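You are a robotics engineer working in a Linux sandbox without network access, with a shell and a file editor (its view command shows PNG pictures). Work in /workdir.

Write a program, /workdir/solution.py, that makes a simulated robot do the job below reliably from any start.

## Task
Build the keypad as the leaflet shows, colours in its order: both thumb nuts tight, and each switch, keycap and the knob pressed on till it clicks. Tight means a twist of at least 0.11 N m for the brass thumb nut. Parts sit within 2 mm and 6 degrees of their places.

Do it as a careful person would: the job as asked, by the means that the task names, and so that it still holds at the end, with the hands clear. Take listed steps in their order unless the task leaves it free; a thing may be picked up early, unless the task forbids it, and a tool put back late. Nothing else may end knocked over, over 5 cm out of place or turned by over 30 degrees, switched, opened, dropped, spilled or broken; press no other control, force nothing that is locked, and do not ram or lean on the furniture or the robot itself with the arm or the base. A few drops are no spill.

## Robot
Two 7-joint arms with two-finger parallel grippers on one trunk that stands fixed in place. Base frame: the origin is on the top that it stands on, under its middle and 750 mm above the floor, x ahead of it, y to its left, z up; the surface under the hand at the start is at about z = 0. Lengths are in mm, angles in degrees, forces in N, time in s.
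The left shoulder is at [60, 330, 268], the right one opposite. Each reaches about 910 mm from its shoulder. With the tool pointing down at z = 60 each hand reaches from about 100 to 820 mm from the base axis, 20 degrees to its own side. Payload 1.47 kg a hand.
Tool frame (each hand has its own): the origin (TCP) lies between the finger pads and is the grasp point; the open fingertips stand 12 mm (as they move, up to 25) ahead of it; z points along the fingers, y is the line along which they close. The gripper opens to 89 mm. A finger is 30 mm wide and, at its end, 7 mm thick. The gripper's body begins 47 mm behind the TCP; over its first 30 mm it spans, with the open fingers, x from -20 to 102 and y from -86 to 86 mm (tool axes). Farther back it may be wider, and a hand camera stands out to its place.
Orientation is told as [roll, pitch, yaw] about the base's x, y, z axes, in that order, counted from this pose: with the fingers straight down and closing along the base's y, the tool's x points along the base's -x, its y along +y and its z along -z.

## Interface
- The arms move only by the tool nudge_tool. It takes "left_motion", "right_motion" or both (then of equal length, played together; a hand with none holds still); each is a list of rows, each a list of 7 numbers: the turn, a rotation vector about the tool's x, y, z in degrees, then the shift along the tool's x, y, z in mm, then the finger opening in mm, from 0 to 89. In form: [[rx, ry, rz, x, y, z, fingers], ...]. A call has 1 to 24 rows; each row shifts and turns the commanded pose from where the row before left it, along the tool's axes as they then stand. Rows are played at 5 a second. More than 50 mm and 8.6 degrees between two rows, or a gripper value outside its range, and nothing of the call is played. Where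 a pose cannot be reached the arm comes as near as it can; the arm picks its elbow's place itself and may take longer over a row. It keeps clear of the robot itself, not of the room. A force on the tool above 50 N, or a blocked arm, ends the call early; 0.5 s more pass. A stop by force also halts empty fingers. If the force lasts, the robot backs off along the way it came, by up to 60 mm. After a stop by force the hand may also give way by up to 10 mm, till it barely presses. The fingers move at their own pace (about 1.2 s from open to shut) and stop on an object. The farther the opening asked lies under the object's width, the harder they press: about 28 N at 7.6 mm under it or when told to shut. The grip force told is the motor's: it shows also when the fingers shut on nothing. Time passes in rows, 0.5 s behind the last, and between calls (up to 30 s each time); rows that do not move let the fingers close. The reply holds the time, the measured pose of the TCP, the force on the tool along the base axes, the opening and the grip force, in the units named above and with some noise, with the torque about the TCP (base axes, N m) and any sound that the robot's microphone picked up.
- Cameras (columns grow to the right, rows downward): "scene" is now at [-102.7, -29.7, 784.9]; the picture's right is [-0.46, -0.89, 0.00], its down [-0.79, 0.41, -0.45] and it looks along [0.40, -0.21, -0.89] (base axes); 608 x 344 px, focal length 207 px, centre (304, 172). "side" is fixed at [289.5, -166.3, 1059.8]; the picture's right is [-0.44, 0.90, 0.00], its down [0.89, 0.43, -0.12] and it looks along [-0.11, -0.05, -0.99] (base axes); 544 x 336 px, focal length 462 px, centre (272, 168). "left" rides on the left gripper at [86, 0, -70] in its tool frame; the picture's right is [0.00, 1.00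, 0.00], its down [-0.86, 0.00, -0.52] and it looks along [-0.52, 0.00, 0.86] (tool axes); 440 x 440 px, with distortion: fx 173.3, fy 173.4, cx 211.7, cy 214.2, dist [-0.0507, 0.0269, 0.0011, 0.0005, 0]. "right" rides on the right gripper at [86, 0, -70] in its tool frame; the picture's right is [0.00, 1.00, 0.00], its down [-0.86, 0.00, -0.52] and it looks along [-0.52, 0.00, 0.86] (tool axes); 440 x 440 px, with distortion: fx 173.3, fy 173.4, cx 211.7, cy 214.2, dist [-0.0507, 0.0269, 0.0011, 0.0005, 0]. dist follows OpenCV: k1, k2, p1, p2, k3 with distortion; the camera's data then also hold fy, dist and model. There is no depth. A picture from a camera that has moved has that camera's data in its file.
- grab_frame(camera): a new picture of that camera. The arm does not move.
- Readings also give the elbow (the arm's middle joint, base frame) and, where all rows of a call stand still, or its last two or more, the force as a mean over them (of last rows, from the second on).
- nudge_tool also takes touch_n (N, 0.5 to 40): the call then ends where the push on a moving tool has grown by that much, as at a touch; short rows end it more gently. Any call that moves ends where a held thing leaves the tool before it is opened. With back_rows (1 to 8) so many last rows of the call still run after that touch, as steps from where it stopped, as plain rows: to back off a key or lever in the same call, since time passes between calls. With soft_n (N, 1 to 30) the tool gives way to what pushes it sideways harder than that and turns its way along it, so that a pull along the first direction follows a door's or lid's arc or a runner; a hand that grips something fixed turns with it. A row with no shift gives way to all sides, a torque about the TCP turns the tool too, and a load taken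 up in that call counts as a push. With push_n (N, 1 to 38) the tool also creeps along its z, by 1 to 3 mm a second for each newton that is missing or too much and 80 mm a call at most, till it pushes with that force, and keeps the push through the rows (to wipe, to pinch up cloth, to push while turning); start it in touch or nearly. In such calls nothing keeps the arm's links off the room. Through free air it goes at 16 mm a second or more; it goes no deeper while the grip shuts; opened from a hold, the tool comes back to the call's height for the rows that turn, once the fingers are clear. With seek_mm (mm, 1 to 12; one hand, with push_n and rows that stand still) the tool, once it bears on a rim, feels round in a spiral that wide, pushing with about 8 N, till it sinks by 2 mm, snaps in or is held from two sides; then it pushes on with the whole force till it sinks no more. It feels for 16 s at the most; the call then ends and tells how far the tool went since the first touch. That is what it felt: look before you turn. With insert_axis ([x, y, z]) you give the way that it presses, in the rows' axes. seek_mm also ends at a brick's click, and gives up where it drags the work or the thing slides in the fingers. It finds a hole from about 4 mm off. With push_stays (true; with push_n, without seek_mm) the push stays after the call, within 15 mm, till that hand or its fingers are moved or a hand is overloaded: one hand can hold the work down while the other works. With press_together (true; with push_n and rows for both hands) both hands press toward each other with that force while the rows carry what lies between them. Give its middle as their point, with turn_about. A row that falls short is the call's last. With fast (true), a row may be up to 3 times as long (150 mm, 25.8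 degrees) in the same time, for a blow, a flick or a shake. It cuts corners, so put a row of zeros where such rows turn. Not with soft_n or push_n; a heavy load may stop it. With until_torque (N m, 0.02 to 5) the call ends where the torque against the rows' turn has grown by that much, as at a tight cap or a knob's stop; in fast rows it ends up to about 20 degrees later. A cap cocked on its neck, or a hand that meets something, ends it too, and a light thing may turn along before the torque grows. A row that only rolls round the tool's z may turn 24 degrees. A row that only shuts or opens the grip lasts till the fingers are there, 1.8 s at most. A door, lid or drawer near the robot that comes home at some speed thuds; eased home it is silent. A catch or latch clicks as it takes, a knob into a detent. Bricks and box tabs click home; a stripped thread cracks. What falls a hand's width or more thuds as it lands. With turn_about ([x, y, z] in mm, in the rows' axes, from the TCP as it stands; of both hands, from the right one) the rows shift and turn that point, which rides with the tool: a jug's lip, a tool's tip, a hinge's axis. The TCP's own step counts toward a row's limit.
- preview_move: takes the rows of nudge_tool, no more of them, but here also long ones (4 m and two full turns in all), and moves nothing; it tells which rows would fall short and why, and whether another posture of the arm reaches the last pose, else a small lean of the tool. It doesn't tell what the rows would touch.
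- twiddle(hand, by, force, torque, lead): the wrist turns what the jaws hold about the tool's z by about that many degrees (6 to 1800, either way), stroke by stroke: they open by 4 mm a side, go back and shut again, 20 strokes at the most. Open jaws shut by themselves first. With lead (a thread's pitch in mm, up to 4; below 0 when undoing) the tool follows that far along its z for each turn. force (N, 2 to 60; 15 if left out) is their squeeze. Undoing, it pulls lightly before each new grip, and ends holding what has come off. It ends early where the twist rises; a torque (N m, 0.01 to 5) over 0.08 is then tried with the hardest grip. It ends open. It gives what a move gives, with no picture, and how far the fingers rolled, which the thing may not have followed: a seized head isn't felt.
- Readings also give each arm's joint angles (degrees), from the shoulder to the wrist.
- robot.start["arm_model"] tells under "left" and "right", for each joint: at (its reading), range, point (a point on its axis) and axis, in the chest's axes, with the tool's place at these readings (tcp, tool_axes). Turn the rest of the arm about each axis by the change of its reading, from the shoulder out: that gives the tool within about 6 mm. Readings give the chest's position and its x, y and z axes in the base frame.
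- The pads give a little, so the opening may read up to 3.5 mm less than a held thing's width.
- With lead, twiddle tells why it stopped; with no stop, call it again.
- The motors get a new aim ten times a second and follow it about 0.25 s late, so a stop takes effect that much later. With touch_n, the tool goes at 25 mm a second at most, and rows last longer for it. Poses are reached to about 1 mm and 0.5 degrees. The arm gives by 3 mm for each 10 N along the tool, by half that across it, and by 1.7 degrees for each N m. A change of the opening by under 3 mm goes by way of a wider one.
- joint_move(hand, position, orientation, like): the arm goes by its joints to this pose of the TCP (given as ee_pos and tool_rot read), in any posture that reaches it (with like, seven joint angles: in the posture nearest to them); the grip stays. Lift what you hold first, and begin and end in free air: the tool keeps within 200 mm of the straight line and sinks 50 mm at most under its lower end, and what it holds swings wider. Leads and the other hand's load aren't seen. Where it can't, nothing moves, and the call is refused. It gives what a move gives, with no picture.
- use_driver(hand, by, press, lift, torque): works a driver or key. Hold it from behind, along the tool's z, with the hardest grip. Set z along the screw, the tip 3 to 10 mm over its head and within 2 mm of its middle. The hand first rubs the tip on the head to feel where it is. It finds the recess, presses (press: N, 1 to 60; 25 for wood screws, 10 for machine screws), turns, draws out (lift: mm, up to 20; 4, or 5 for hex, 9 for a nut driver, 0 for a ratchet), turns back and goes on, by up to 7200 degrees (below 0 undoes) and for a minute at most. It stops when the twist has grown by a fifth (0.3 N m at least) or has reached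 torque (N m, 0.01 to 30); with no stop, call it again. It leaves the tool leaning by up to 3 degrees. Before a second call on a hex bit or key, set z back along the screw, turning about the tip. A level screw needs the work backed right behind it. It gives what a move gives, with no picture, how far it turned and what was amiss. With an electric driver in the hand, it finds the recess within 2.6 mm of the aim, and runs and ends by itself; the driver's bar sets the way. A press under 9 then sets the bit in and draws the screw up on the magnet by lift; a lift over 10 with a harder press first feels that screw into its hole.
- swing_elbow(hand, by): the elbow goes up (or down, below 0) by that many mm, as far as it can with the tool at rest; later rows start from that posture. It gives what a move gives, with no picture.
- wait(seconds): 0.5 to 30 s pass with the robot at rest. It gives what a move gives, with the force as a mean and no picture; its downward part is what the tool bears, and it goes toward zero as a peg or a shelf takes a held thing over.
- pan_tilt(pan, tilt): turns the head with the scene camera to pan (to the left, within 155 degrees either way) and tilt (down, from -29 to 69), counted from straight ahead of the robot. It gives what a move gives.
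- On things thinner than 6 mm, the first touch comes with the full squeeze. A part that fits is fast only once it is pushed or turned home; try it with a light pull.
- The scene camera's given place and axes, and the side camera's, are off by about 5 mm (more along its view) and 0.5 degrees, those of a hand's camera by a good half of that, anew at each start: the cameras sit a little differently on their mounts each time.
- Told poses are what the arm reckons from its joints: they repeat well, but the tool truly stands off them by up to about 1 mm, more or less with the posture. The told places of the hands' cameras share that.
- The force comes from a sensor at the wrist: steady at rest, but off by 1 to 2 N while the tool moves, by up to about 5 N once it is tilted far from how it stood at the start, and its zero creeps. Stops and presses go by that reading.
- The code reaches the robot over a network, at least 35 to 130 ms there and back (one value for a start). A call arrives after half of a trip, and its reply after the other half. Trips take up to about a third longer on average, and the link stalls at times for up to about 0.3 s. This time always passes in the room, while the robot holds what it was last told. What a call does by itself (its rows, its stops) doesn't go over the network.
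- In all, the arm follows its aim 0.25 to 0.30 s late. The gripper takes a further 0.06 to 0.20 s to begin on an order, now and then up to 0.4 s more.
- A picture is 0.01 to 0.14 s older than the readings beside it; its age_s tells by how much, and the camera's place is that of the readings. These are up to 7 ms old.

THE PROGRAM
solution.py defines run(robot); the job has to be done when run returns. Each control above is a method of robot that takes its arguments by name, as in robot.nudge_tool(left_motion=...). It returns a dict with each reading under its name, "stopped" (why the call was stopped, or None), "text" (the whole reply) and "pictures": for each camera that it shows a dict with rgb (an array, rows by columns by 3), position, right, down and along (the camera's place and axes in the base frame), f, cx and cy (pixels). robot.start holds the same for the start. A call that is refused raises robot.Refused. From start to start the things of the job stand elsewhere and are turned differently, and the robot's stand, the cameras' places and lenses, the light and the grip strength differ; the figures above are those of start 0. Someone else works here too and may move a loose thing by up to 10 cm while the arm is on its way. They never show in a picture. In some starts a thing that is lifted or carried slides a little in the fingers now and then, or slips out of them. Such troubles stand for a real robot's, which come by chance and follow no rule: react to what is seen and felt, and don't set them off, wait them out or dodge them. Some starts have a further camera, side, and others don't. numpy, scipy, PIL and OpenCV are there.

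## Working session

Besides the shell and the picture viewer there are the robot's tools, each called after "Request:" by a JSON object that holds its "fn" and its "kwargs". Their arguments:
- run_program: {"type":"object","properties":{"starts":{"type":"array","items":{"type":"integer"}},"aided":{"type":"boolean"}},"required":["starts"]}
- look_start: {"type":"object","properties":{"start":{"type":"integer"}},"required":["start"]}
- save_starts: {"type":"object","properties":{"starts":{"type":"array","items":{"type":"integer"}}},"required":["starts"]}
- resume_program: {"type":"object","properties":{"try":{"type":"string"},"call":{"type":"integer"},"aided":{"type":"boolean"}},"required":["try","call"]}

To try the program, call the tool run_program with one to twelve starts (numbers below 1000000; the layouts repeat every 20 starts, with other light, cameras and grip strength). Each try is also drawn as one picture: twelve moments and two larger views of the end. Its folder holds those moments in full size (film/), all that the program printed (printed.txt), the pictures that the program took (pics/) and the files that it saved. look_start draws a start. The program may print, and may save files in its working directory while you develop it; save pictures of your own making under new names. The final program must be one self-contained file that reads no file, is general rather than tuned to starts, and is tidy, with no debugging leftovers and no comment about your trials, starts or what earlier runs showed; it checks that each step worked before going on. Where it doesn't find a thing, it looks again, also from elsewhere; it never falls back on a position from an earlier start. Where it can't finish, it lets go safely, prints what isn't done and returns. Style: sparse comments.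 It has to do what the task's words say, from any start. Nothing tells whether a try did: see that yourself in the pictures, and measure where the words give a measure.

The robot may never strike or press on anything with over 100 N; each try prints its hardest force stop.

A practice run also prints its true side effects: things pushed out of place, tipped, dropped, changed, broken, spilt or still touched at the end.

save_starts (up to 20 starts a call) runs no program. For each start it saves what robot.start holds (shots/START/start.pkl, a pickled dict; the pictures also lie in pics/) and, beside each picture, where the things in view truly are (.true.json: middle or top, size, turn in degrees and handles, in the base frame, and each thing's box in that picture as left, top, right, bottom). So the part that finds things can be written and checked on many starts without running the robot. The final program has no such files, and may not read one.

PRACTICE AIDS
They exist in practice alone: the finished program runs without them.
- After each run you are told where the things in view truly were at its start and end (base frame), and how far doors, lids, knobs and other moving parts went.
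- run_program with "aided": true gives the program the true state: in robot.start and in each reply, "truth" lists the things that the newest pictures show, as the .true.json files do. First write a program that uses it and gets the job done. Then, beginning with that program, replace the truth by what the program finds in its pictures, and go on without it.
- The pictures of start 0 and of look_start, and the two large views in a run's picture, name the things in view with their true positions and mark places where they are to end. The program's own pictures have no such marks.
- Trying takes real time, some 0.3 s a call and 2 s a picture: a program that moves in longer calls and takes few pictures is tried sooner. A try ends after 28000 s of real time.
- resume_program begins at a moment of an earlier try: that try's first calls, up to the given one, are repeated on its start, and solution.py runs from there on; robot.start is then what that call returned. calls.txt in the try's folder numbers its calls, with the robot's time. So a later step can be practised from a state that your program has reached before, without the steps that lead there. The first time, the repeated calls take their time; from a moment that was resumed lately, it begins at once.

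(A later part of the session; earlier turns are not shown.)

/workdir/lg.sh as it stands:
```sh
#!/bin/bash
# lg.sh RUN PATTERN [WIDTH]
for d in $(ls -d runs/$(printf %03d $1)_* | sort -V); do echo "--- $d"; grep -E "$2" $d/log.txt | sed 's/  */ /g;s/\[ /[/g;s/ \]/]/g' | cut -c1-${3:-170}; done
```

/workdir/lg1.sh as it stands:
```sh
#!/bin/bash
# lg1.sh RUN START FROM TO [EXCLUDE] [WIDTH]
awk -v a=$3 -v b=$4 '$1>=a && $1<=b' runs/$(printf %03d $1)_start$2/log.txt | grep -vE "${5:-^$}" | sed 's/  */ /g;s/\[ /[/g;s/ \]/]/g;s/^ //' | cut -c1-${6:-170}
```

Request:
{"fn": "run_program", "kwargs": {"starts": [40,43,47,51,55,45,54,44,41,48,49,50], "aided": true}}

```text
start 40: the program ran to its end; ended at 537 s after 369 calls; force stops 0; side effects: none; picture: runs/025_start40/film.png
truly, at the start (base frame, mm): circuit board middle [199.0, -160.0, 26.0], turned -90.0 degrees; switch plate middle [199.0, -410.0, 19.0], turned -90.0 degrees; brass thumb nut middle [175.0, 0.0, 12.0], turned -63.0 degrees; brass thumb nut middle [201.0, -565.0, 12.0], turned -90.0 degrees; green key switch middle [309.0, -490.0, 14.0], turned -86.0 degrees; green keycap middle [276.0, -83.0, 12.0], turned 24.0 degrees; red key switch middle [242.0, -92.0, 14.0], turned 170.0 degrees; red keycap middle [248.0, -432.0, 12.0], turned 23.0 degrees; yellow key switch middle [259.0, -490.0, 14.0], turned -81.0 degrees; yellow keycap middle [262.0, 36.0, 12.0], turned 127.0 degrees; blue key switch middle [310.0, -120.0, 14.0], turned 56.0 degrees; blue keycap middle [319.0, -421.0, 12.0], turned 42.0 degrees; white key switch middle [306.0, 12.0, 14.0], turned -25.0 degrees; white keycap middle [309.0, -540.0, 12.0], turned -96.0 degrees; purple key switch middle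 [259.0, -540.0, 14.0], turned -100.0 degrees; purple keycap middle [217.0, -28.0, 12.0], turned -18.0 degrees
truly, at the end (base frame, mm): circuit board middle [291.0, -285.0, 34.0], turned -90.0 degrees; switch plate middle [291.0, -285.0, 28.0], turned -90.0 degrees; brass thumb nut middle [292.0, -192.0, 36.0], turned -82.0 degrees; brass thumb nut middle [291.0, -378.0, 36.0], turned -6.0 degrees; green key switch middle [292.0, -219.0, 34.0], turned 0.0 degrees; green keycap middle [276.0, -83.0, 12.0], turned 24.0 degrees; red key switch middle [291.0, -238.0, 34.0], turned -90.0 degrees; red keycap middle [248.0, -432.0, 12.0], turned 23.0 degrees; yellow key switch middle [341.0, -350.0, 12.0], turned 90.0 degrees; yellow keycap middle [262.0, 36.0, 12.0], turned 127.0 degrees; blue key switch middle [310.0, -120.0, 14.0], turned 56.0 degrees; blue keycap middle [319.0, -421.0, 12.0], turned 42.0 degrees; white key switch middle [306.0, 12.0, 14.0], turned -25.0 degrees; white keycap middle [309.0, -540.0, 12.0], turned -96.0 degrees; purple key switch middle [259.0, -540.0, 14.0], turned -100.0 degrees; purple keycap middle [217.0, -28.0, 12.0], turned -18.0 degrees
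the yellow switch: it slipped in the fingers
the yellow switch: the arm cannot get there
the yellow switch: the arm cannot get there
the yellow switch: the arm cannot get there
the yellow switch: the arm cannot get there
the yellow switch: the arm cannot get there
the yellow switch: the arm cannot get there
the yellow switch: the arm cannot get there
Giving up: it went wrong too often
undone ['the yellow switch'] 11
clock 537.1

start 43: the program ran to its end; ended at 1164 s after 885 calls; force stops 0; side effects: none; picture: runs/025_start43/film.png
truly, at the start (base frame, mm): circuit board middle [199.0, -60.0, 26.0], turned -90.0 degrees; switch plate middle [199.0, -310.0, 19.0], turned -90.0 degrees; brass thumb nut middle [216.0, 77.0, 12.0], turned 147.0 degrees; brass thumb nut middle [221.0, -457.0, 12.0], turned 17.0 degrees; green key switch middle [180.0, -454.0, 14.0], turned -18.0 degrees; green keycap middle [265.0, 37.0, 12.0], turned 89.0 degrees; red key switch middle [298.0, 112.0, 14.0], turned -116.0 degrees; red keycap middle [259.0, -340.0, 12.0], turned -83.0 degrees; yellow key switch middle [259.0, -390.0, 14.0], turned -81.0 degrees; yellow keycap middle [176.0, 87.0, 12.0], turned -148.0 degrees; blue key switch middle [280.0, 163.0, 7.0], turned -84.0 degrees; blue keycap middle [309.0, -340.0, 12.0], turned -87.0 degrees; white key switch middle [327.0, 12.0, 14.0], turned -174.0 degrees; white keycap middle [309.0, -440.0, 12.0], turned -96.0 degrees; purple key switch middle [275.0, -447.0, 14.0], turned 105.0 degrees; purple keycap middle [176.0, 138.0, 12.0], turned -48.0 degrees
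truly, at the end (base frame, mm): circuit board middle [292.0, -186.0, 34.0], turned -90.0 degrees; switch plate middle [292.0, -186.0, 28.0], turned -91.0 degrees; brass thumb nut middle [293.0, -93.0, 36.0], turned 32.0 degrees; brass thumb nut middle [291.0, -279.0, 36.0], turned 88.0 degrees; green key switch middle [292.0, -120.0, 34.0], turned 0.0 degrees; green keycap middle [292.0, -120.0, 43.0], turned 0.0 degrees; red key switch middle [292.0, -139.0, 34.0], turned -91.0 degrees; red keycap middle [292.0, -139.0, 43.0], turned 0.0 degrees; yellow key switch middle [292.0, -158.0, 34.0], turned 90.0 degrees; yellow keycap middle [292.0, -158.0, 43.0], turned -90.0 degrees; blue key switch middle [292.0, -177.0, 34.0], turned 90.0 degrees; blue keycap middle [292.0, -177.0, 43.0], turned 0.0 degrees; white key switch middle [292.0, -196.0, 34.0], turned -91.0 degrees; white keycap middle [292.0, -196.0, 43.0], turned -1.0 degrees; purple key switch middle [291.0, -215.0, 34.0], turned -90.0 degrees; purple keycap middle [291.0, -215.0, 43.0], turned 179.0 degrees
the yellow switch: it slipped in the fingers
the blue switch: no free way for the arm
the blue keycap: it slipped in the fingers
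undone [] 0
clock 1164.0

start 47: the program ran to its end; ended at 424 s after 287 calls; force stops 0; side effects: none; picture: runs/025_start47/film.png
truly, at the start (base frame, mm): circuit board middle [199.0, -160.0, 26.0], turned -90.0 degrees; switch plate middle [199.0, -410.0, 19.0], turned -90.0 degrees; brass thumb nut middle [313.0, 51.0, 8.0], turned 164.0 degrees; brass thumb nut middle [201.0, -565.0, 12.0], turned -90.0 degrees; green key switch middle [309.0, -522.0, 14.0], turned 131.0 degrees; green keycap middle [194.0, 27.0, 12.0], turned -42.0 degrees; red key switch middle [249.0, 23.0, 14.0], turned 3.0 degrees; red keycap middle [259.0, -440.0, 12.0], turned -83.0 degrees; yellow key switch middle [259.0, -490.0, 14.0], turned -81.0 degrees; yellow keycap middle [309.0, -80.0, 12.0], turned -99.0 degrees; blue key switch middle [304.0, -36.0, 14.0], turned 127.0 degrees; blue keycap middle [309.0, -440.0, 12.0], turned -87.0 degrees; white key switch middle [309.0, -130.0, 14.0], turned -84.0 degrees; white keycap middle [306.0, -555.0, 12.0], turned 2.0 degrees; purple key switch middle [293.0, -480.0, 14.0], turned 27.0 degrees; purple keycap middle [183.0, -18.0, 12.0], turned -142.0 degrees
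truly, at the end (base frame, mm): circuit board middle [292.0, -286.0, 34.0], turned -90.0 degrees; switch plate middle [312.0, -288.0, 32.0], turned -103.0 degrees; brass thumb nut middle [312.0, 51.0, 8.0], turned 164.0 degrees; brass thumb nut middle [201.0, -565.0, 12.0], turned -90.0 degrees; green key switch middle [309.0, -522.0, 14.0], turned 131.0 degrees; green keycap middle [194.0, 27.0, 12.0], turned -42.0 degrees; red key switch middle [249.0, 23.0, 14.0], turned 3.0 degrees; red keycap middle [259.0, -440.0, 12.0], turned -83.0 degrees; yellow key switch middle [259.0, -490.0, 14.0], turned -81.0 degrees; yellow keycap middle [309.0, -80.0, 12.0], turned -99.0 degrees; blue key switch middle [304.0, -36.0, 14.0], turned 127.0 degrees; blue keycap middle [309.0, -440.0, 12.0], turned -87.0 degrees; white key switch middle [309.0, -130.0, 14.0], turned -84.0 degrees; white keycap middle [306.0, -555.0, 12.0], turned 2.0 degrees; purple key switch middle [293.0, -480.0, 14.0], turned 27.0 degrees; purple keycap middle [183.0, -18.0, 12.0], turned -142.0 degrees
the plate: it slipped in the fingers
the plate: it has moved
the plate: the arm cannot get there
the plate: the arm cannot get there
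the plate: the arm cannot get there
the plate: the arm cannot get there
the plate: the arm cannot get there
the plate: the arm cannot get there
Giving up: it went wrong too often
undone ['the plate'] 16
clock 423.8

start 51: the program ran to its end; ended at 146 s after 112 calls; force stops 0; side effects: none; picture: runs/025_start51/film.png
truly, at the start (base frame, mm): circuit board middle [158.0, -170.0, 15.0], turned -92.0 degrees; switch plate middle [199.0, -410.0, 19.0], turned -90.0 degrees; brass thumb nut middle [320.0, -88.0, 12.0], turned 48.0 degrees; brass thumb nut middle [201.0, -565.0, 12.0], turned -90.0 degrees; green key switch middle [309.0, -490.0, 14.0], turned -86.0 degrees; green keycap middle [257.0, 37.0, 12.0], turned 22.0 degrees; red key switch middle [210.0, -224.0, 14.0], turned 10.0 degrees; red keycap middle [259.0, -440.0, 12.0], turned -83.0 degrees; yellow key switch middle [259.0, -490.0, 14.0], turned -81.0 degrees; yellow keycap middle [161.0, 33.0, 10.0], turned -142.0 degrees; blue key switch middle [325.0, 40.0, 14.0], turned -21.0 degrees; blue keycap middle [309.0, -440.0, 12.0], turned -87.0 degrees; white key switch middle [236.0, -172.0, 14.0], turned 156.0 degrees; white keycap middle [321.0, -564.0, 12.0], turned -66.0 degrees; purple key switch middle [278.0, -556.0, 14.0], turned -80.0 degrees; purple keycap middle [240.0, -112.0, 12.0], turned 13.0 degrees
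truly, at the end (base frame, mm): circuit board middle [159.0, -170.0, 15.0], turned -91.0 degrees; switch plate middle [199.0, -410.0, 19.0], turned -90.0 degrees; brass thumb nut middle [320.0, -88.0, 12.0], turned 48.0 degrees; brass thumb nut middle [201.0, -565.0, 12.0], turned -90.0 degrees; green key switch middle [309.0, -490.0, 14.0], turned -86.0 degrees; green keycap middle [257.0, 37.0, 12.0], turned 22.0 degrees; red key switch middle [210.0, -224.0, 14.0], turned 10.0 degrees; red keycap middle [259.0, -440.0, 12.0], turned -83.0 degrees; yellow key switch middle [259.0, -490.0, 14.0], turned -81.0 degrees; yellow keycap middle [161.0, 33.0, 10.0], turned -142.0 degrees; blue key switch middle [325.0, 40.0, 14.0], turned -21.0 degrees; blue keycap middle [309.0, -440.0, 12.0], turned -87.0 degrees; white key switch middle [236.0, -172.0, 14.0], turned 155.0 degrees; white keycap middle [321.0, -564.0, 12.0], turned -66.0 degrees; purple key switch middle [278.0, -556.0, 14.0], turned -80.0 degrees; purple keycap middle [240.0, -112.0, 12.0], turned 13.0 degrees
the circuit board: it slipped in the fingers
the circuit board: no free way for the arm
the circuit board: no free way for the arm
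the circuit board: no free way for the arm
the circuit board: no free way for the arm
the circuit board: no free way for the arm
the circuit board: no free way for the arm
the circuit board: no free way for the arm
Giving up: it went wrong too often
undone ['the circuit board'] 17
clock 146.0

start 55: the program ran to its end; ended at 1708 s after 1238 calls; force stops 0; side effects: none; picture: runs/025_start55/film.png
truly, at the start (base frame, mm): circuit board middle [317.0, 122.0, 23.0], turned -175.0 degrees; switch plate middle [199.0, -310.0, 19.0], turned -90.0 degrees; brass thumb nut middle [247.0, 86.0, 12.0], turned -90.0 degrees; brass thumb nut middle [207.0, -440.0, 12.0], turned -60.0 degrees; green key switch middle [309.0, -390.0, 14.0], turned -86.0 degrees; green keycap middle [159.0, -20.0, 9.0], turned 3.0 degrees; red key switch middle [145.0, 143.0, 7.0], turned 60.0 degrees; red keycap middle [259.0, -340.0, 12.0], turned -83.0 degrees; yellow key switch middle [259.0, -390.0, 14.0], turned -81.0 degrees; yellow keycap middle [263.0, 155.0, 9.0], turned -11.0 degrees; blue key switch middle [307.0, 37.0, 14.0], turned -109.0 degrees; blue keycap middle [324.0, -354.0, 12.0], turned -173.0 degrees; white key switch middle [187.0, -176.0, 14.0], turned 89.0 degrees; white keycap middle [309.0, -440.0, 12.0], turned -96.0 degrees; purple key switch middle [259.0, -440.0, 14.0], turned -100.0 degrees; purple keycap middle [254.0, -18.0, 12.0], turned 44.0 degrees
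truly, at the end (base frame, mm): circuit board middle [292.0, -186.0, 34.0], turned -90.0 degrees; switch plate middle [292.0, -186.0, 28.0], turned -90.0 degrees; brass thumb nut middle [292.0, -93.0, 36.0], turned 130.0 degrees; brass thumb nut middle [292.0, -279.0, 36.0], turned -43.0 degrees; green key switch middle [292.0, -120.0, 34.0], turned 1.0 degrees; green keycap middle [292.0, -120.0, 43.0], turned -89.0 degrees; red key switch middle [292.0, -139.0, 34.0], turned 180.0 degrees; red keycap middle [292.0, -139.0, 43.0], turned 0.0 degrees; yellow key switch middle [292.0, -158.0, 34.0], turned 0.0 degrees; yellow keycap middle [292.0, -158.0, 43.0], turned 91.0 degrees; blue key switch middle [292.0, -177.0, 34.0], turned -90.0 degrees; blue keycap middle [324.0, -354.0, 12.0], turned -173.0 degrees; white key switch middle [292.0, -196.0, 34.0], turned 0.0 degrees; white keycap middle [309.0, -440.0, 12.0], turned -96.0 degrees; purple key switch middle [292.0, -215.0, 34.0], turned 0.0 degrees; purple keycap middle [254.0, -18.0, 12.0], turned 44.0 degrees
the circuit board: it slipped in the fingers
the red switch: no free way for the arm
Giving up: the blue keycap is not to be seen
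undone ['the blue keycap'] 4
clock 1708.3

start 45: the program ran to its end; ended at 1753 s after 1262 calls; force stops 0; side effects: none; picture: runs/025_start45/film.png
truly, at the start (base frame, mm): circuit board middle [186.0, -149.0, 26.0], turned 104.0 degrees; switch plate middle [199.0, -410.0, 19.0], turned -90.0 degrees; brass thumb nut middle [249.0, 57.0, 8.0], turned -2.0 degrees; brass thumb nut middle [201.0, -565.0, 12.0], turned -90.0 degrees; green key switch middle [309.0, -490.0, 14.0], turned -86.0 degrees; green keycap middle [245.0, -68.0, 12.0], turned 21.0 degrees; red key switch middle [286.0, -27.0, 14.0], turned -43.0 degrees; red keycap middle [259.0, -440.0, 12.0], turned -83.0 degrees; yellow key switch middle [259.0, -490.0, 14.0], turned -81.0 degrees; yellow keycap middle [287.0, 15.0, 12.0], turned -4.0 degrees; blue key switch middle [193.0, -13.0, 14.0], turned -50.0 degrees; blue keycap middle [309.0, -440.0, 12.0], turned -87.0 degrees; white key switch middle [309.0, -130.0, 14.0], turned -84.0 degrees; white keycap middle [309.0, -540.0, 12.0], turned -96.0 degrees; purple key switch middle [259.0, -540.0, 14.0], turned -100.0 degrees; purple keycap middle [236.0, 2.0, 12.0], turned -99.0 degrees
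truly, at the end (base frame, mm): circuit board middle [291.0, -286.0, 34.0], turned -90.0 degrees; switch plate middle [291.0, -286.0, 28.0], turned -90.0 degrees; brass thumb nut middle [291.0, -379.0, 36.0], turned 94.0 degrees; brass thumb nut middle [291.0, -193.0, 36.0], turned -33.0 degrees; green key switch middle [291.0, -220.0, 34.0], turned -90.0 degrees; green keycap middle [291.0, -220.0, 43.0], turned 90.0 degrees; red key switch middle [291.0, -239.0, 34.0], turned 0.0 degrees; red keycap middle [291.0, -239.0, 43.0], turned 0.0 degrees; yellow key switch middle [291.0, -258.0, 34.0], turned -90.0 degrees; yellow keycap middle [291.0, -258.0, 43.0], turned 90.0 degrees; blue key switch middle [291.0, -277.0, 34.0], turned 0.0 degrees; blue keycap middle [343.0, -184.0, 12.0], turned -145.0 degrees; white key switch middle [291.0, -296.0, 34.0], turned 0.0 degrees; white keycap middle [309.0, -540.0, 12.0], turned -96.0 degrees; purple key switch middle [291.0, -315.0, 34.0], turned 0.0 degrees; purple keycap middle [236.0, 2.0, 12.0], turned -100.0 degrees
the second thumb nut: no free way for the arm
the second thumb nut: no free way for the arm
the yellow switch: it slipped in the fingers
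the blue keycap: it slipped in the fingers
e 286, in hop
    return self.swing(pos, rot, joints)
           ~~~~~~~~~~^^^^^^^^^^^^^^^^^^
  File "solution.py", line 268, in swing
    self.read(self.robot.joint_move(hand=self.side, position=[float(v) for v in pos],
              ~~~~~~~~~~~~~~~~~~~~~^^^^^^^^^^^^^^^^^^^^^^^^^^^^^^^^^^^^^^^^^^^^^^^^^^
                                    orientation=[float(v) for v in angles], like=[float(v) for v in joints]))
                                    ^^^^^^^^^^^^^^^^^^^^^^^^^^^^^^^^^^^^^^^^^^^^^^^^^^^^^^^^^^^^^^^^^^^^^^^^
  File "solution.py", line 1647, in call
    if s.clock > s.cap: raise SystemError('clock cap')
                        ^^^^^^^^^^^^^^^^^^^^^^^^^^^^^^
SystemError: clock cap

clock 1753.0

start 54: the program ran to its end; ended at 1752 s after 1059 calls; force stops 0; side effects: none; picture: runs/025_start54/film.png
truly, at the start (base frame, mm): circuit board middle [199.0, -160.0, 26.0], turned -90.0 degrees; switch plate middle [199.0, -410.0, 19.0], turned -90.0 degrees; brass thumb nut middle [156.0, -4.0, 8.0], turned -89.0 degrees; brass thumb nut middle [185.0, -549.0, 12.0], turned 175.0 degrees; green key switch middle [311.0, -512.0, 14.0], turned 99.0 degrees; green keycap middle [216.0, -18.0, 12.0], turned 5.0 degrees; red key switch middle [309.0, -30.0, 14.0], turned -97.0 degrees; red keycap middle [259.0, -440.0, 12.0], turned -83.0 degrees; yellow key switch middle [259.0, -518.0, 14.0], turned 116.0 degrees; yellow keycap middle [305.0, 22.0, 12.0], turned 108.0 degrees; blue key switch middle [251.0, -44.0, 14.0], turned 39.0 degrees; blue keycap middle [294.0, -452.0, 12.0], turned -54.0 degrees; white key switch middle [270.0, -3.0, 14.0], turned -166.0 degrees; white keycap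 middle [324.0, -567.0, 12.0], turned 84.0 degrees; purple key switch middle [223.0, -536.0, 14.0], turned -2.0 degrees; purple keycap middle [204.0, 40.0, 12.0], turned 109.0 degrees
truly, at the end (base frame, mm): circuit board middle [293.0, -286.0, 34.0], turned -90.0 degrees; switch plate middle [293.0, -287.0, 28.0], turned -90.0 degrees; brass thumb nut middle [239.0, -480.0, 12.0], turned 44.0 degrees; brass thumb nut middle [293.0, -194.0, 36.0], turned -115.0 degrees; green key switch middle [311.0, -513.0, 14.0], turned 99.0 degrees; green keycap middle [231.0, -109.0, 12.0], turned 2.0 degrees; red key switch middle [309.0, -31.0, 14.0], turned -97.0 degrees; red keycap middle [259.0, -441.0, 12.0], turned -83.0 degrees; yellow key switch middle [259.0, -519.0, 14.0], turned 116.0 degrees; yellow keycap middle [305.0, 21.0, 12.0], turned 108.0 degrees; blue key switch middle [251.0, -45.0, 14.0], turned 39.0 degrees; blue keycap middle [294.0, -453.0, 12.0], turned -54.0 degrees; white key switch middle [270.0, -4.0, 14.0], turned -166.0 degrees; white keycap middle [324.0, -568.0, 12.0], turned 84.0 degrees; purple key switch middle [223.0, -537.0, 14.0], turned -2.0 degrees; purple keycap middle [204.0, 39.0, 12.0], turned 109.0 degrees
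the plate: no free way for the arm
the plate: no free way for the arm
the plate: no free way for the arm
the second thumb nut: it did not take the thread
the second thumb nut: it did not take the thread
the second thumb nut: it did not take the thread
the second thumb nut: it did not take the thread
the second thumb nut: it did not take the thread
the second thumb nut: it did not take the thread
e 286, in hop
    return self.swing(pos, rot, joints)
           ~~~~~~~~~~^^^^^^^^^^^^^^^^^^
  File "solution.py", line 268, in swing
    self.read(self.robot.joint_move(hand=self.side, position=[float(v) for v in pos],
              ~~~~~~~~~~~~~~~~~~~~~^^^^^^^^^^^^^^^^^^^^^^^^^^^^^^^^^^^^^^^^^^^^^^^^^^
                                    orientation=[float(v) for v in angles], like=[float(v) for v in joints]))
                                    ^^^^^^^^^^^^^^^^^^^^^^^^^^^^^^^^^^^^^^^^^^^^^^^^^^^^^^^^^^^^^^^^^^^^^^^^
  File "solution.py", line 1647, in call
    if s.clock > s.cap: raise SystemError('clock cap')
                        ^^^^^^^^^^^^^^^^^^^^^^^^^^^^^^
SystemError: clock cap

clock 1752.1

start 44: the program ran to its end; ended at 899 s after 652 calls; force stops 0; side effects: none; picture: runs/025_start44/film.png
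truly, at the start (base frame, mm): circuit board middle [191.0, -36.0, 22.0], turned 86.0 degrees; switch plate middle [199.0, -410.0, 19.0], turned -90.0 degrees; brass thumb nut middle [157.0, -1.0, 6.0], turned 6.0 degrees; brass thumb nut middle [201.0, -565.0, 12.0], turned -90.0 degrees; green key switch middle [309.0, -490.0, 14.0], turned -86.0 degrees; green keycap middle [307.0, 30.0, 12.0], turned 42.0 degrees; red key switch middle [271.0, -2.0, 14.0], turned 81.0 degrees; red keycap middle [259.0, -440.0, 12.0], turned -83.0 degrees; yellow key switch middle [259.0, -490.0, 14.0], turned -81.0 degrees; yellow keycap middle [287.0, -65.0, 12.0], turned 51.0 degrees; blue key switch middle [266.0, 65.0, 7.0], turned -8.0 degrees; blue keycap middle [298.0, -445.0, 12.0], turned 118.0 degrees; white key switch middle [322.0, -18.0, 14.0], turned -154.0 degrees; white keycap middle [319.0, -560.0, 12.0], turned -142.0 degrees; purple key switch middle [259.0, -540.0, 14.0], turned -100.0 degrees; purple keycap middle [257.0, -127.0, 12.0], turned 137.0 degrees
truly, at the end (base frame, mm): circuit board middle [292.0, -285.0, 34.0], turned -90.0 degrees; switch plate middle [292.0, -285.0, 28.0], turned -90.0 degrees; brass thumb nut middle [292.0, -378.0, 36.0], turned 0.0 degrees; brass thumb nut middle [292.0, -192.0, 36.0], turned -33.0 degrees; green key switch middle [341.0, -365.0, 12.0], turned 175.0 degrees; green keycap middle [307.0, 30.0, 12.0], turned 42.0 degrees; red key switch middle [271.0, -2.0, 14.0], turned 81.0 degrees; red keycap middle [259.0, -440.0, 12.0], turned -83.0 degrees; yellow key switch middle [259.0, -490.0, 14.0], turned -81.0 degrees; yellow keycap middle [287.0, -65.0, 12.0], turned 51.0 degrees; blue key switch middle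 [266.0, 65.0, 7.0], turned -8.0 degrees; blue keycap middle [298.0, -445.0, 12.0], turned 118.0 degrees; white key switch middle [322.0, -18.0, 14.0], turned -154.0 degrees; white keycap middle [319.0, -560.0, 12.0], turned -142.0 degrees; purple key switch middle [259.0, -540.0, 14.0], turned -100.0 degrees; purple keycap middle [257.0, -127.0, 12.0], turned 137.0 degrees
the green switch: it slipped in the fingers
the green switch: the arm cannot get there
the green switch: the arm cannot get there
the green switch: the arm cannot get there
the green switch: the arm cannot get there
the green switch: the arm cannot get there
the green switch: the arm cannot get there
the green switch: the arm cannot get there
Giving up: it went wrong too often
undone ['the green switch'] 13
clock 898.5

start 41: the program ran to its end; ended at 1751 s after 1304 calls; force stops 0; side effects: none; picture: runs/025_start41/film.png
truly, at the start (base frame, mm): circuit board middle [198.0, -146.0, 26.0], turned -90.0 degrees; switch plate middle [199.0, -410.0, 19.0], turned -90.0 degrees; brass thumb nut middle [245.0, -40.0, 12.0], turned -72.0 degrees; brass thumb nut middle [201.0, -565.0, 12.0], turned -90.0 degrees; green key switch middle [279.0, -526.0, 14.0], turned 91.0 degrees; green keycap middle [259.0, -80.0, 12.0], turned -94.0 degrees; red key switch middle [195.0, 35.0, 14.0], turned -44.0 degrees; red keycap middle [259.0, -440.0, 12.0], turned -83.0 degrees; yellow key switch middle [304.0, -472.0, 14.0], turned 100.0 degrees; yellow keycap middle [288.0, 42.0, 12.0], turned -31.0 degrees; blue key switch middle [304.0, -124.0, 14.0], turned -24.0 degrees; blue keycap middle [272.0, -486.0, 12.0], turned -5.0 degrees; white key switch middle [314.0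, 5.0, 14.0], turned 45.0 degrees; white keycap middle [309.0, -540.0, 12.0], turned -96.0 degrees; purple key switch middle [235.0, -549.0, 14.0], turned 20.0 degrees; purple keycap middle [304.0, -67.0, 12.0], turned -144.0 degrees
truly, at the end (base frame, mm): circuit board middle [292.0, -285.0, 34.0], turned -90.0 degrees; switch plate middle [291.0, -285.0, 28.0], turned -90.0 degrees; brass thumb nut middle [292.0, -191.0, 36.0], turned 140.0 degrees; brass thumb nut middle [292.0, -377.0, 36.0], turned -70.0 degrees; green key switch middle [292.0, -219.0, 34.0], turned -180.0 degrees; green keycap middle [292.0, -219.0, 43.0], turned 0.0 degrees; red key switch middle [291.0, -238.0, 34.0], turned -90.0 degrees; red keycap middle [291.0, -238.0, 43.0], turned 0.0 degrees; yellow key switch middle [291.0, -257.0, 34.0], turned 90.0 degrees; yellow keycap middle [291.0, -257.0, 43.0], turned 0.0 degrees; blue key switch middle [291.0, -276.0, 34.0], turned -1.0 degrees; blue keycap middle [306.0, -9.0, 12.0], turned -33.0 degrees; white key switch middle [291.0, -295.0, 34.0], turned 90.0 degrees; white keycap middle [309.0, -540.0, 12.0], turned -96.0 degrees; purple key switch middle [291.0, -314.0, 34.0], turned -90.0 degrees; purple keycap middle [304.0, -67.0, 12.0], turned -144.0 degrees
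the plate: no free way for the arm
the yellow switch: it slipped in the fingers
the blue keycap: it slipped in the fingers
the blue keycap: it has moved
e 286, in hop
    return self.swing(pos, rot, joints)
           ~~~~~~~~~~^^^^^^^^^^^^^^^^^^
  File "solution.py", line 268, in swing
    self.read(self.robot.joint_move(hand=self.side, position=[float(v) for v in pos],
              ~~~~~~~~~~~~~~~~~~~~~^^^^^^^^^^^^^^^^^^^^^^^^^^^^^^^^^^^^^^^^^^^^^^^^^^
                                    orientation=[float(v) for v in angles], like=[float(v) for v in joints]))
                                    ^^^^^^^^^^^^^^^^^^^^^^^^^^^^^^^^^^^^^^^^^^^^^^^^^^^^^^^^^^^^^^^^^^^^^^^^
  File "solution.py", line 1647, in call
    if s.clock > s.cap: raise SystemError('clock cap')
                        ^^^^^^^^^^^^^^^^^^^^^^^^^^^^^^
SystemError: clock cap

clock 1751.5

start 48: the program ran to its end; ended at 1150 s after 864 calls; force stops 0; side effects: none; picture: runs/025_start48/film.png
truly, at the start (base frame, mm): circuit board middle [194.0, -224.0, 26.0], turned 71.0 degrees; switch plate middle [199.0, -510.0, 19.0], turned -90.0 degrees; brass thumb nut middle [201.0, -665.0, 12.0], turned -90.0 degrees; green key switch middle [231.0, -374.0, 14.0], turned -162.0 degrees; green keycap middle [309.0, -73.0, 12.0], turned 86.0 degrees; red key switch middle [313.0, -120.0, 14.0], turned 36.0 degrees; red keycap middle [253.0, -527.0, 12.0], turned 126.0 degrees; yellow key switch middle [276.0, -582.0, 14.0], turned -175.0 degrees; yellow keycap middle [309.0, -180.0, 12.0], turned -99.0 degrees; blue key switch middle [301.0, -218.0, 14.0], turned -124.0 degrees; blue keycap middle [309.0, -540.0, 12.0], turned -87.0 degrees; white key switch middle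 [266.0, -84.0, 14.0], turned 138.0 degrees; white keycap middle [309.0, -640.0, 12.0], turned -96.0 degrees; purple key switch middle [259.0, -640.0, 14.0], turned -100.0 degrees; purple keycap middle [175.0, -118.0, 12.0], turned -70.0 degrees; volume knob middle [258.0, -697.0, 14.0], turned -98.0 degrees
truly, at the end (base frame, mm): circuit board middle [293.0, -386.0, 34.0], turned -90.0 degrees; switch plate middle [293.0, -386.0, 28.0], turned -90.0 degrees; brass thumb nut middle [293.0, -478.0, 36.0], turned -22.0 degrees; brass thumb nut middle [293.0, -292.0, 36.0], turned -21.0 degrees; green keycap middle [293.0, -320.0, 43.0], turned 180.0 degrees; red key switch middle [293.0, -339.0, 34.0], turned 90.0 degrees; red keycap middle [293.0, -339.0, 43.0], turned -180.0 degrees; yellow keycap middle [293.0, -358.0, 43.0], turned 0.0 degrees; blue key switch middle [293.0, -377.0, 34.0], turned -180.0 degrees; blue keycap middle [293.0, -377.0, 43.0], turned 90.0 degrees; white key switch middle [293.0, -396.0, 34.0], turned 180.0 degrees; white keycap middle [293.0, -396.0, 43.0], turned 0.0 degrees; purple keycap middle [293.0, -415.0, 43.0], turned 0.0 degrees; volume knob middle [293.0, -445.0, 40.0], turned -68.0 degrees; keypad leaflet middle [433.0, -497.0, 115.0], turned -90.0 degrees; keypad case middle [293.0, -385.0, 23.0], turned -90.0 degrees
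the second thumb nut: no free way for the arm
the second thumb nut: it has moved
the yellow switch: it slipped in the fingers
the blue keycap: it slipped in the fingers
undone [] 0
clock 1150.1

start 49: the program ran to its end; ended at 1751 s after 1281 calls; force stops 0; side effects: none; picture: runs/025_start49/film.png
truly, at the start (base frame, mm): circuit board middle [182.0, -142.0, 26.0], turned -111.0 degrees; switch plate middle [199.0, -410.0, 19.0], turned -90.0 degrees; brass thumb nut middle [180.0, 41.0, 12.0], turned -150.0 degrees; brass thumb nut middle [297.0, -570.0, 12.0], turned 162.0 degrees; green key switch middle [309.0, -490.0, 14.0], turned -86.0 degrees; green keycap middle [219.0, -273.0, 12.0], turned 30.0 degrees; red key switch middle [228.0, 27.0, 14.0], turned 140.0 degrees; red keycap middle [259.0, -440.0, 12.0], turned -83.0 degrees; yellow key switch middle [175.0, -555.0, 14.0], turned -38.0 degrees; yellow keycap middle [303.0, 22.0, 12.0], turned -8.0 degrees; blue key switch middle [273.0, 55.0, 8.0], turned 171.0 degrees; blue keycap middle [297.0, -445.0, 12.0], turned -115.0 degrees; white key switch middle [324.0, -146.0, 14.0], turned -101.0 degrees; white keycap middle [323.0, -524.0, 12.0], turned -5.0 degrees; purple key switch middle [251.0, -544.0, 14.0], turned 46.0 degrees; purple keycap middle [259.0, -30.0, 12.0], turned -80.0 degrees
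truly, at the end (base frame, mm): circuit board middle [294.0, -285.0, 34.0], turned -90.0 degrees; switch plate middle [294.0, -285.0, 28.0], turned -90.0 degrees; brass thumb nut middle [293.0, -192.0, 36.0], turned 67.0 degrees; brass thumb nut middle [293.0, -378.0, 36.0], turned -122.0 degrees; green key switch middle [294.0, -219.0, 34.0], turned 0.0 degrees; green keycap middle [219.0, -273.0, 12.0], turned 30.0 degrees; red key switch middle [294.0, -238.0, 34.0], turned 179.0 degrees; red keycap middle [259.0, -440.0, 12.0], turned -83.0 degrees; yellow key switch middle [294.0, -257.0, 34.0], turned 89.0 degrees; yellow keycap middle [303.0, 22.0, 12.0], turned -8.0 degrees; blue key switch middle [323.0, 84.0, 7.0], turned -142.0 degrees; blue keycap middle [297.0, -445.0, 12.0], turned -115.0 degrees; white key switch middle [324.0, -146.0, 14.0], turned -101.0 degrees; white keycap middle [323.0, -524.0, 12.0], turned -5.0 degrees; purple key switch middle [251.0, -544.0, 14.0], turned 46.0 degrees; purple keycap middle [259.0, -30.0, 12.0], turned -80.0 degrees
the circuit board: the fingers did not get it
the circuit board: it slipped in the fingers
the circuit board: no free way for the arm
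the circuit board: no free way for the arm
the circuit board: no free way for the arm
the plate: no free way for the arm
the plate: no free way for the arm
the plate: no free way for the arm
the blue switch: it would not stand upright
the blue switch: it would not stand upright
the blue switch: it slipped in the fingers
e 286, in hop
    return self.swing(pos, rot, joints)
           ~~~~~~~~~~^^^^^^^^^^^^^^^^^^
  File "solution.py", line 268, in swing
    self.read(self.robot.joint_move(hand=self.side, position=[float(v) for v in pos],
              ~~~~~~~~~~~~~~~~~~~~~^^^^^^^^^^^^^^^^^^^^^^^^^^^^^^^^^^^^^^^^^^^^^^^^^^
                                    orientation=[float(v) for v in angles], like=[float(v) for v in joints]))
                                    ^^^^^^^^^^^^^^^^^^^^^^^^^^^^^^^^^^^^^^^^^^^^^^^^^^^^^^^^^^^^^^^^^^^^^^^^
  File "solution.py", line 1647, in call
    if s.clock > s.cap: raise SystemError('clock cap')
                        ^^^^^^^^^^^^^^^^^^^^^^^^^^^^^^
SystemError: clock cap

clock 1751.4

start 50: the program ran to its end; ended at 1470 s after 1162 calls; force stops 0; side effects: none; picture: runs/025_start50/film.png
truly, at the start (base frame, mm): circuit board middle [165.0, -2.0, 16.0], turned -109.0 degrees; switch plate middle [199.0, -410.0, 19.0], turned -90.0 degrees; brass thumb nut middle [201.0, -5.0, 12.0], turned -90.0 degrees; brass thumb nut middle [217.0, -538.0, 12.0], turned -9.0 degrees; green key switch middle [309.0, -490.0, 14.0], turned -86.0 degrees; green keycap middle [213.0, -140.0, 12.0], turned -55.0 degrees; red key switch middle [280.0, 28.0, 14.0], turned -128.0 degrees; red keycap middle [259.0, -440.0, 12.0], turned -83.0 degrees; yellow key switch middle [259.0, -490.0, 14.0], turned -81.0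 degrees; yellow keycap middle [255.0, -145.0, 12.0], turned 76.0 degrees; blue key switch middle [208.0, -223.0, 14.0], turned -64.0 degrees; blue keycap middle [309.0, -440.0, 12.0], turned -87.0 degrees; white key switch middle [297.0, -129.0, 14.0], turned -17.0 degrees; white keycap middle [309.0, -540.0, 12.0], turned -96.0 degrees; purple key switch middle [246.0, -569.0, 14.0], turned 0.0 degrees; purple keycap middle [248.0, -69.0, 12.0], turned -169.0 degrees
truly, at the end (base frame, mm): circuit board middle [292.0, -285.0, 34.0], turned -90.0 degrees; switch plate middle [292.0, -285.0, 28.0], turned -90.0 degrees; brass thumb nut middle [292.0, -192.0, 36.0], turned 133.0 degrees; brass thumb nut middle [292.0, -378.0, 36.0], turned 66.0 degrees; green key switch middle [293.0, -219.0, 34.0], turned 0.0 degrees; green keycap middle [293.0, -219.0, 43.0], turned -90.0 degrees; red key switch middle [293.0, -238.0, 34.0], turned -90.0 degrees; red keycap middle [293.0, -238.0, 43.0], turned 0.0 degrees; yellow key switch middle [292.0, -257.0, 34.0], turned -1.0 degrees; yellow keycap middle [292.0, -257.0, 43.0], turned 180.0 degrees; blue key switch middle [292.0, -276.0, 34.0], turned -90.0 degrees; blue keycap middle [143.0, -320.0, 9.0], turned 164.0 degrees; white key switch middle [292.0, -295.0, 34.0], turned -91.0 degrees; white keycap middle [309.0, -540.0, 12.0], turned -96.0 degrees; purple key switch middle [292.0, -315.0, 34.0], turned 89.0 degrees; purple keycap middle [248.0, -69.0, 12.0], turned -169.0 degrees
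the yellow switch: it slipped in the fingers
the green keycap: the fingers did not get down to it
the blue keycap: it slipped in the fingers
the blue keycap: the arm cannot get there
the blue keycap: the arm cannot get there
the blue keycap: the arm cannot get there
the blue keycap: the arm cannot get there
the blue keycap: the arm cannot get there
the blue keycap: the arm cannot get there
the blue keycap: the arm cannot get there
Giving up: it went wrong too often
undone ['the blue keycap'] 4
clock 1469.8
```

```bash
cd /workdir; cp -r src src_025; ./lg1.sh 25 51 60 150 '^$' 200 | head -60
```

```text
66 #41 sight [293.36 -285.35 22.16] -90.07 0.96 True
71 #44 refit True [159.55 -169.53 7.09] -92.12 10.98 0.87 ([158.0, -170.0, 15.0], -92.0, 11)
77 #48 TROUBLE the circuit board: it slipped in the fingers
77 #48 recover 5.9 [156.1 -228.7 90.4]
78 #49 set down
81 #51 TROUBLE the circuit board: no free way for the arm
81 #51 recover 5.9 [156.6 -228.7 290.]
82 #52 set down
86 #56 TROUBLE the circuit board: no free way for the arm
86 #56 recover 5.9 [158.5 -227. 401.9]
87 #57 set down
92 #63 TROUBLE the circuit board: no free way for the arm
92 #63 recover 5.9 [160.5 -226.5 405.1]
93 #64 set down
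98 #70 TROUBLE the circuit board: no free way for the arm
98 #70 recover 5.9 [161.8 -224.8 408.8]
99 #71 set down
108 #79 TROUBLE the circuit board: no free way for the arm
108 #79 recover 5.9 [210.9 -224.1 345.3]
109 #80 set down
113 #84 TROUBLE the circuit board: no free way for the arm
113 #84 recover 5.9 [211.4 -223.4 435.1]
114 #85 set down
120 #91 TROUBLE the circuit board: no free way for the arm
120 #91 TROUBLE Giving up: it went wrong too often
120 #91 recover 5.9 [213.5 -222.8 439.3]
120 #92 set down
138 #104 * nudge_tool {'touch_n': 3} [152.3, -228.9, 34.9] [-0.6, -0.2, 1.0] stopped in row 5 : touch
138 #104 release [152.3 -228.9 34.9] [-0.6 -0.2 1.] [159.74 -169.69 9.82] 11.12
146 #112 end
```

```bash
cd /workdir; ./lg.sh 25 'tighten|stray|TEST DROP|recover' 140 | head -90
```

```text
--- runs/025_start40
 343 #213 tighten 0.16 [291.5 -192.8 59.1]
 452 #277 tighten 0.15 [290.9 -378.2 59.1]
 526 #335 recover 0.0 [319.6 -347.7 93.9]
 530 #338 stray [339.49 -350.17 6.78] 0.24 [341.0, -350.0, 12.0]
 531 #340 stray [340.63 -350.18 6.78] 0.25 [341.0, -350.0, 12.0]
 532 #342 stray [340.63 -350.18 6.78] 0.24 [341.0, -350.0, 12.0]
 533 #344 stray [340.63 -350.18 6.78] 0.24 [341.0, -350.0, 12.0]
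 534 #346 stray [340.63 -350.18 6.78] 0.25 [341.0, -350.0, 12.0]
 535 #348 stray [339.49 -350.17 6.78] 0.24 [341.0, -350.0, 12.0]
 536 #350 stray [340.63 -350.18 6.78] 0.23 [341.0, -350.0, 12.0]
--- runs/025_start41
 136 #91 recover 42.1 [290.6 -290.1 172.2]
 386 #259 tighten 0.12 [292.1 -191.3 59.2]
 407 #278 tighten 0.15 [292.3 -191.7 59.8]
 530 #356 tighten 0.11 [291.4 -378.2 59.3]
 550 #375 tighten 0.12 [292. -378.1 58.4]
 634 #440 TEST DROP yellow switch 2 [291.97 -257.12 69.58]
 638 #443 recover 0.0 [279.4 -257.2 94.7]
 641 #446 stray [277.24 -267.84 37.79] 0.25 [275.0, -269.0, 39.0]
 988 #697 TEST DROP blue keycap 1 [291.27 -205.83 67.52]
 992 #700 recover 0.0 [291.6 -212.3 90.5]
 995 #703 stray None 0.05 [328.0, -111.0, 12.0]
--- runs/025_start43
 323 #226 tighten 0.14 [292.5 -92.3 59.7]
 444 #304 tighten 0.12 [291.5 -278.9 59.1]
 464 #323 tighten 0.12 [291.8 -278.9 59.6]
 483 #342 tighten 0.1 [291.5 -278.8 59.6]
 503 #361 tighten 0.12 [291.5 -278.9 60.6]
 586 #426 TEST DROP yellow switch 2 [292. -158.18 69.63]
 590 #429 recover 0.0 [286.4 -170. 94.]
 593 #432 stray [279.33 -164.65 37.95] 0.24 [281.0, -164.0, 38.0]
 711 #514 recover 15.6 [269.8 83.4 121.7]
 954 #700 TEST DROP blue keycap 2 [291.73 -177.46 68.11]
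 957 #703 recover 0.0 [279.7 -183.3 91.2]
 961 #706 stray None 0.09 [192.0, -176.0, 15.0]
--- runs/025_start44
 400 #257 tighten 0.12 [292.2 -191.8 58.6]
 422 #276 tighten 0.15 [292. -190.9 59.6]
 560 #358 tighten 0.14 [291.9 -377.2 61.9]
 581 #373 recover 0.0 [303.9 -340.7 100.9]
 584 #376 stray None 0.22 [341.0, -365.0, 12.0]
--- runs/025_start45
 352 #229 tighten 0.13 [291.6 -191.5 59.2]
 563 #369 recover 15.7 [293.6 -55.4 241.2]
 574 #377 recover 15.7 [305.1 -85.7 288.6]
 731 #466 tighten 0.17 [291.7 -377.8 58.5]
 810 #525 TEST DROP yellow switch 1 [291.71 -327.57 69.82]
 814 #528 recover 0.0 [279.4 -339.3 94.5]
 817 #531 stray [278.89 -331.34 37.81] 0.26 [278.0, -334.0, 38.0]
1102 #739 TEST DROP blue keycap 1 [290.96 -205.97 68.39]
1105 #742 recover 0.0 [302.8 -212.4 90.9]
1108 #745 stray None 0.29 [343.0, -184.0, 12.0]
--- runs/025_start47
 148 #97 recover 0.0 [291.4 -291.1 173.3]
--- runs/025_start48
 336 #223 tighten 0.12 [292.3 -292.7 59.5]
 356 #242 tighten 0.1 [293. -292.8 59.7]
 376 #261 tighten 0.14 [292.2 -292.2 60.2]
 434 #298 recover 16.0 [156.5 -220.1 290.6]
 629 #415 tighten 0.16 [292.3 -477.2 58.6]
 716 #482 TEST DROP yellow switch 2 [292.46 -357.92 69.6]
 720 #485 recover 0.0 [292.5 -358.3 94.5]
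 723 #488 stray [293.36 -358.77 37.91] 0.21 [293.0, -358.0, 35.0]
 989 #695 TEST DROP blue keycap 1 [293.19 -306.45 67.68]
 992 #698 recover 0.0 [281. -306.2 91.2]
 995 #701 stray None 0.27 [248.0, -319.0, 12.0]
--- runs/025_start49
 130 #86 recover 6.1 [154.8 -197.9 89.9]
 136 #90 recover 6.1 [178.6 -198.1 305.5]
 142 #95 recover 6.1 [180.3 -196.6 419.9]
 148 #102 recover 6.1 [181. -195.9 423.2]
 273 #197 recover 42.0 [290.8 -289.6 171.1]
 332 #241 recover 42.0 [289.4 -312.3 173.5]
 403 #289 recover 42.0 [290.2 -290.5 172.]
 689 #470 tighten 0.13 [293.1 -191.3 58.8]
 800 #537 tighten 0.18 [292.5 -377.3 59.2]
1284 #876 recover 0.0 [280.3 -80.3 88.1]
1289 #879 stray None 0.05 [323.0, 84.0, 7.0]
--- runs/025_start50
 324 #217 tighten 0.14 [292.8 -192.2 59.]
 436 #290 tighten 0.14 [292. -377.6 59.1]
 516 #352 TEST DROP yellow switch 2 [292.45 -258.01 69.38]
 520 #355 recover 0.0 [292.5 -263.1 94.5]
 523 #358 stray [292.06 -258.18 37.22] 0.22 [292.0, -257.0, 35.0]
 804 #580 TEST DROP blue keycap 2 [291.69 -276.45 67.79]
 808 #583 recover 0.0 [280.2 -282. 90.8]
 811 #586 stray None 0.06 [143.0, -320.0, 9.0]
--- runs/025_start51
 77 #48 recover 5.9 [156.1 -228.7 90.4]
```

```bash
cd /workdir; ./lg1.sh 25 43 435 510 '^$' 200 | head -50; ./lg1.sh 25 44 545 565 '^$' 200
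```

```text
437 #295 roll 8.0 -79.4 0.07 15.6 [0.1 -0.4 0.3]
438 #296 roll 8.0 -72.1 0.09 15.6 [0.6 -0.9 0.3]
438 #297 roll 8.0 -64.7 0.12 16.1 [0.2 -1.1 0.5]
439 #298 roll 8.0 -57.8 0.06 16.1 [0.1 -1.1 0.5]
440 #299 roll 8.0 -50.0 -0.02 15.6 [-0.2 -0.7 1.1]
441 #300 roll 8.0 -43.1 0.1 15.6 [-0.2 -0.6 0.5]
441 #301 roll 8.0 -35.7 0.05 16.1 [0.2 -0.5 0.7]
443 #302 roll 8.0 -28.2 -0.04 16.1 [0.4 -1.4 0.6]
444 #303 roll 8.0 -21.5 0.04 15.6 [0.2 0.2 0.2]
444 #304 roll 8.0 -14.6 0.12 15.6 [0.1 -0.1 0.6]
444 #304 tighten 0.12 [291.5 -278.9 59.1]
451 #309 * nudge_tool {'until_torque': 0.08} [291.9, -278.8, 59.9] [0.4, -1.4, 0.7] stopped in row 2 : the torque grew by the amount asked
453 #311 roll 0.0 -158.3 0.0 26.0 [0.3 -0.8 0.5]
456 #314 roll 8.0 -150.9 0.09 16.1 [0.6 -0.5 1.]
456 #315 roll 8.0 -143.3 -0.05 16.1 [0.5 -1.1 0.2]
457 #316 roll 8.0 -135.7 0.01 15.6 [-0.1 -0.9 0.5]
458 #317 roll 8.0 -128.2 0.06 15.6 [0.6 -1. 0.3]
459 #318 roll 8.0 -120.5 0.05 16.1 [0.3 -0.8 0.5]
460 #319 roll 8.0 -112.9 0.07 16.1 [0.5 -0.9 0.5]
460 #320 roll 8.0 -105.1 0.01 15.6 [0.6 -0.8 0.3]
461 #321 roll 8.0 -98.3 0.12 15.6 [0.9 -0.9 0.4]
463 #322 roll 8.0 -90.5 0.02 16.1 [0.7 -0.8 0.4]
464 #323 roll 8.0 -83.3 0.02 16.1 [0.1 -0.6 0.4]
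464 #323 tighten 0.12 [291.8 -278.9 59.6]
470 #328 * nudge_tool {'until_torque': 0.08} [291.8, -278.8, 59.3] [-0.2, -1.4, 0.4] stopped in row 2 : the torque grew by the amount asked
472 #330 roll 0.0 -157.0 -0.01 25.5 [0.3 -0.8 0.4]
475 #333 roll 8.0 -149.7 0.0 15.6 [0.4 -0.5 0.4]
476 #334 roll 8.0 -141.9 0.05 15.6 [1.1 -0.8 0.8]
476 #335 roll 8.0 -134.4 0.08 15.6 [-0.4 -0.6 0.6]
477 #336 roll 8.0 -126.3 0.06 15.6 [0.8 -1.2 0.3]
478 #337 roll 8.0 -119.1 0.05 16.1 [0.6 -1.1 0.5]
479 #338 roll 8.0 -111.5 0.03 16.1 [0.2 -0.5 0.4]
480 #339 roll 8.0 -104.1 -0.02 15.6 [0.1 -0.8 0.3]
481 #340 roll 8.0 -96.4 0.1 16.1 [0.6 -0.6 0.3]
482 #341 roll 8.0 -89.1 0.09 16.1 [0.4 -1.1 0.5]
483 #342 roll 8.0 -81.6 -0.02 15.6 [0.3 -0.8 0.7]
483 #342 tighten 0.1 [291.5 -278.8 59.6]
489 #347 * nudge_tool {'until_torque': 0.08} [291.5, -278.9, 60.1] [0.2, -1.2, 0.6] stopped in row 2 : the torque grew by the amount asked
492 #349 roll 0.0 -158.7 -0.01 26.0 [0.2 -0.8 0.4]
495 #352 roll 8.0 -151.3 0.07 16.1 [0.8 -0.1 0.2]
496 #353 roll 8.0 -143.4 0.0 16.1 [0.5 -0.9 0.6]
496 #354 roll 8.0 -135.5 -0.02 15.6 [0.4 -1.3 0.5]
497 #355 roll 8.0 -128.2 0.1 15.6 [0.4 -0.8 0.6]
499 #356 roll 8.0 -121.1 0.07 16.1 [0.3 -0.3 0.2]
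500 #357 roll 8.0 -113.3 0.06 16.1 [0.8 -0.6 0.4]
500 #358 roll 8.0 -105.7 0.0 15.6 [0.5 -0.9 0.3]
501 #359 roll 8.0 -98.3 0.08 15.6 [0.5 -0.8 0.2]
502 #360 roll 8.0 -91.0 0.06 16.1 [0.6 -0.6 0.3]
503 #361 roll 8.0 -83.8 -0.01 16.1 [0.9 -1.3 0.4]
503 #361 tighten 0.12 [291.5 -278.9 60.6]
547 #344 * nudge_tool {'until_torque': 0.08} [291.6, -377.9, 62.0] [0.4, -1.6, 0.0] stopped in row 12 : the torque grew by the amount asked
549 #346 roll -16.4 66.7 -0.02 25.6 [0. -0.1 -0.6]
552 #349 roll 8.0 71.1 0.04 16.0 [0. 0.4 0.1]
553 #350 roll 8.0 75.5 0.02 15.7 [-0.3 0.3 -0.2]
554 #351 roll 8.0 84.2 0.03 15.7 [0.4 -0.3 -0.3]
555 #352 roll 8.0 92.8 0.11 15.7 [0.1 -0.8 0.6]
556 #353 roll 8.0 101.0 0.12 16.0 [0.1 0.1 0.1]
556 #354 roll 8.0 108.1 0.04 16.0 [0.5 -0.3 -0.2]
557 #355 roll 8.0 116.2 -0.02 15.7 [0.3 -0.7 -0.2]
558 #356 roll 8.0 124.7 0.09 15.7 [0.4 -0.1 -0.2]
559 #357 roll 8.0 133.7 0.07 16.0 [0.4 -0.7 0.1]
560 #358 roll 8.0 138.1 0.02 16.0 [0.6 0.7 -0.4]
560 #358 tighten 0.14 [291.9 -377.2 61.9]
562 #360 == the green switch
```

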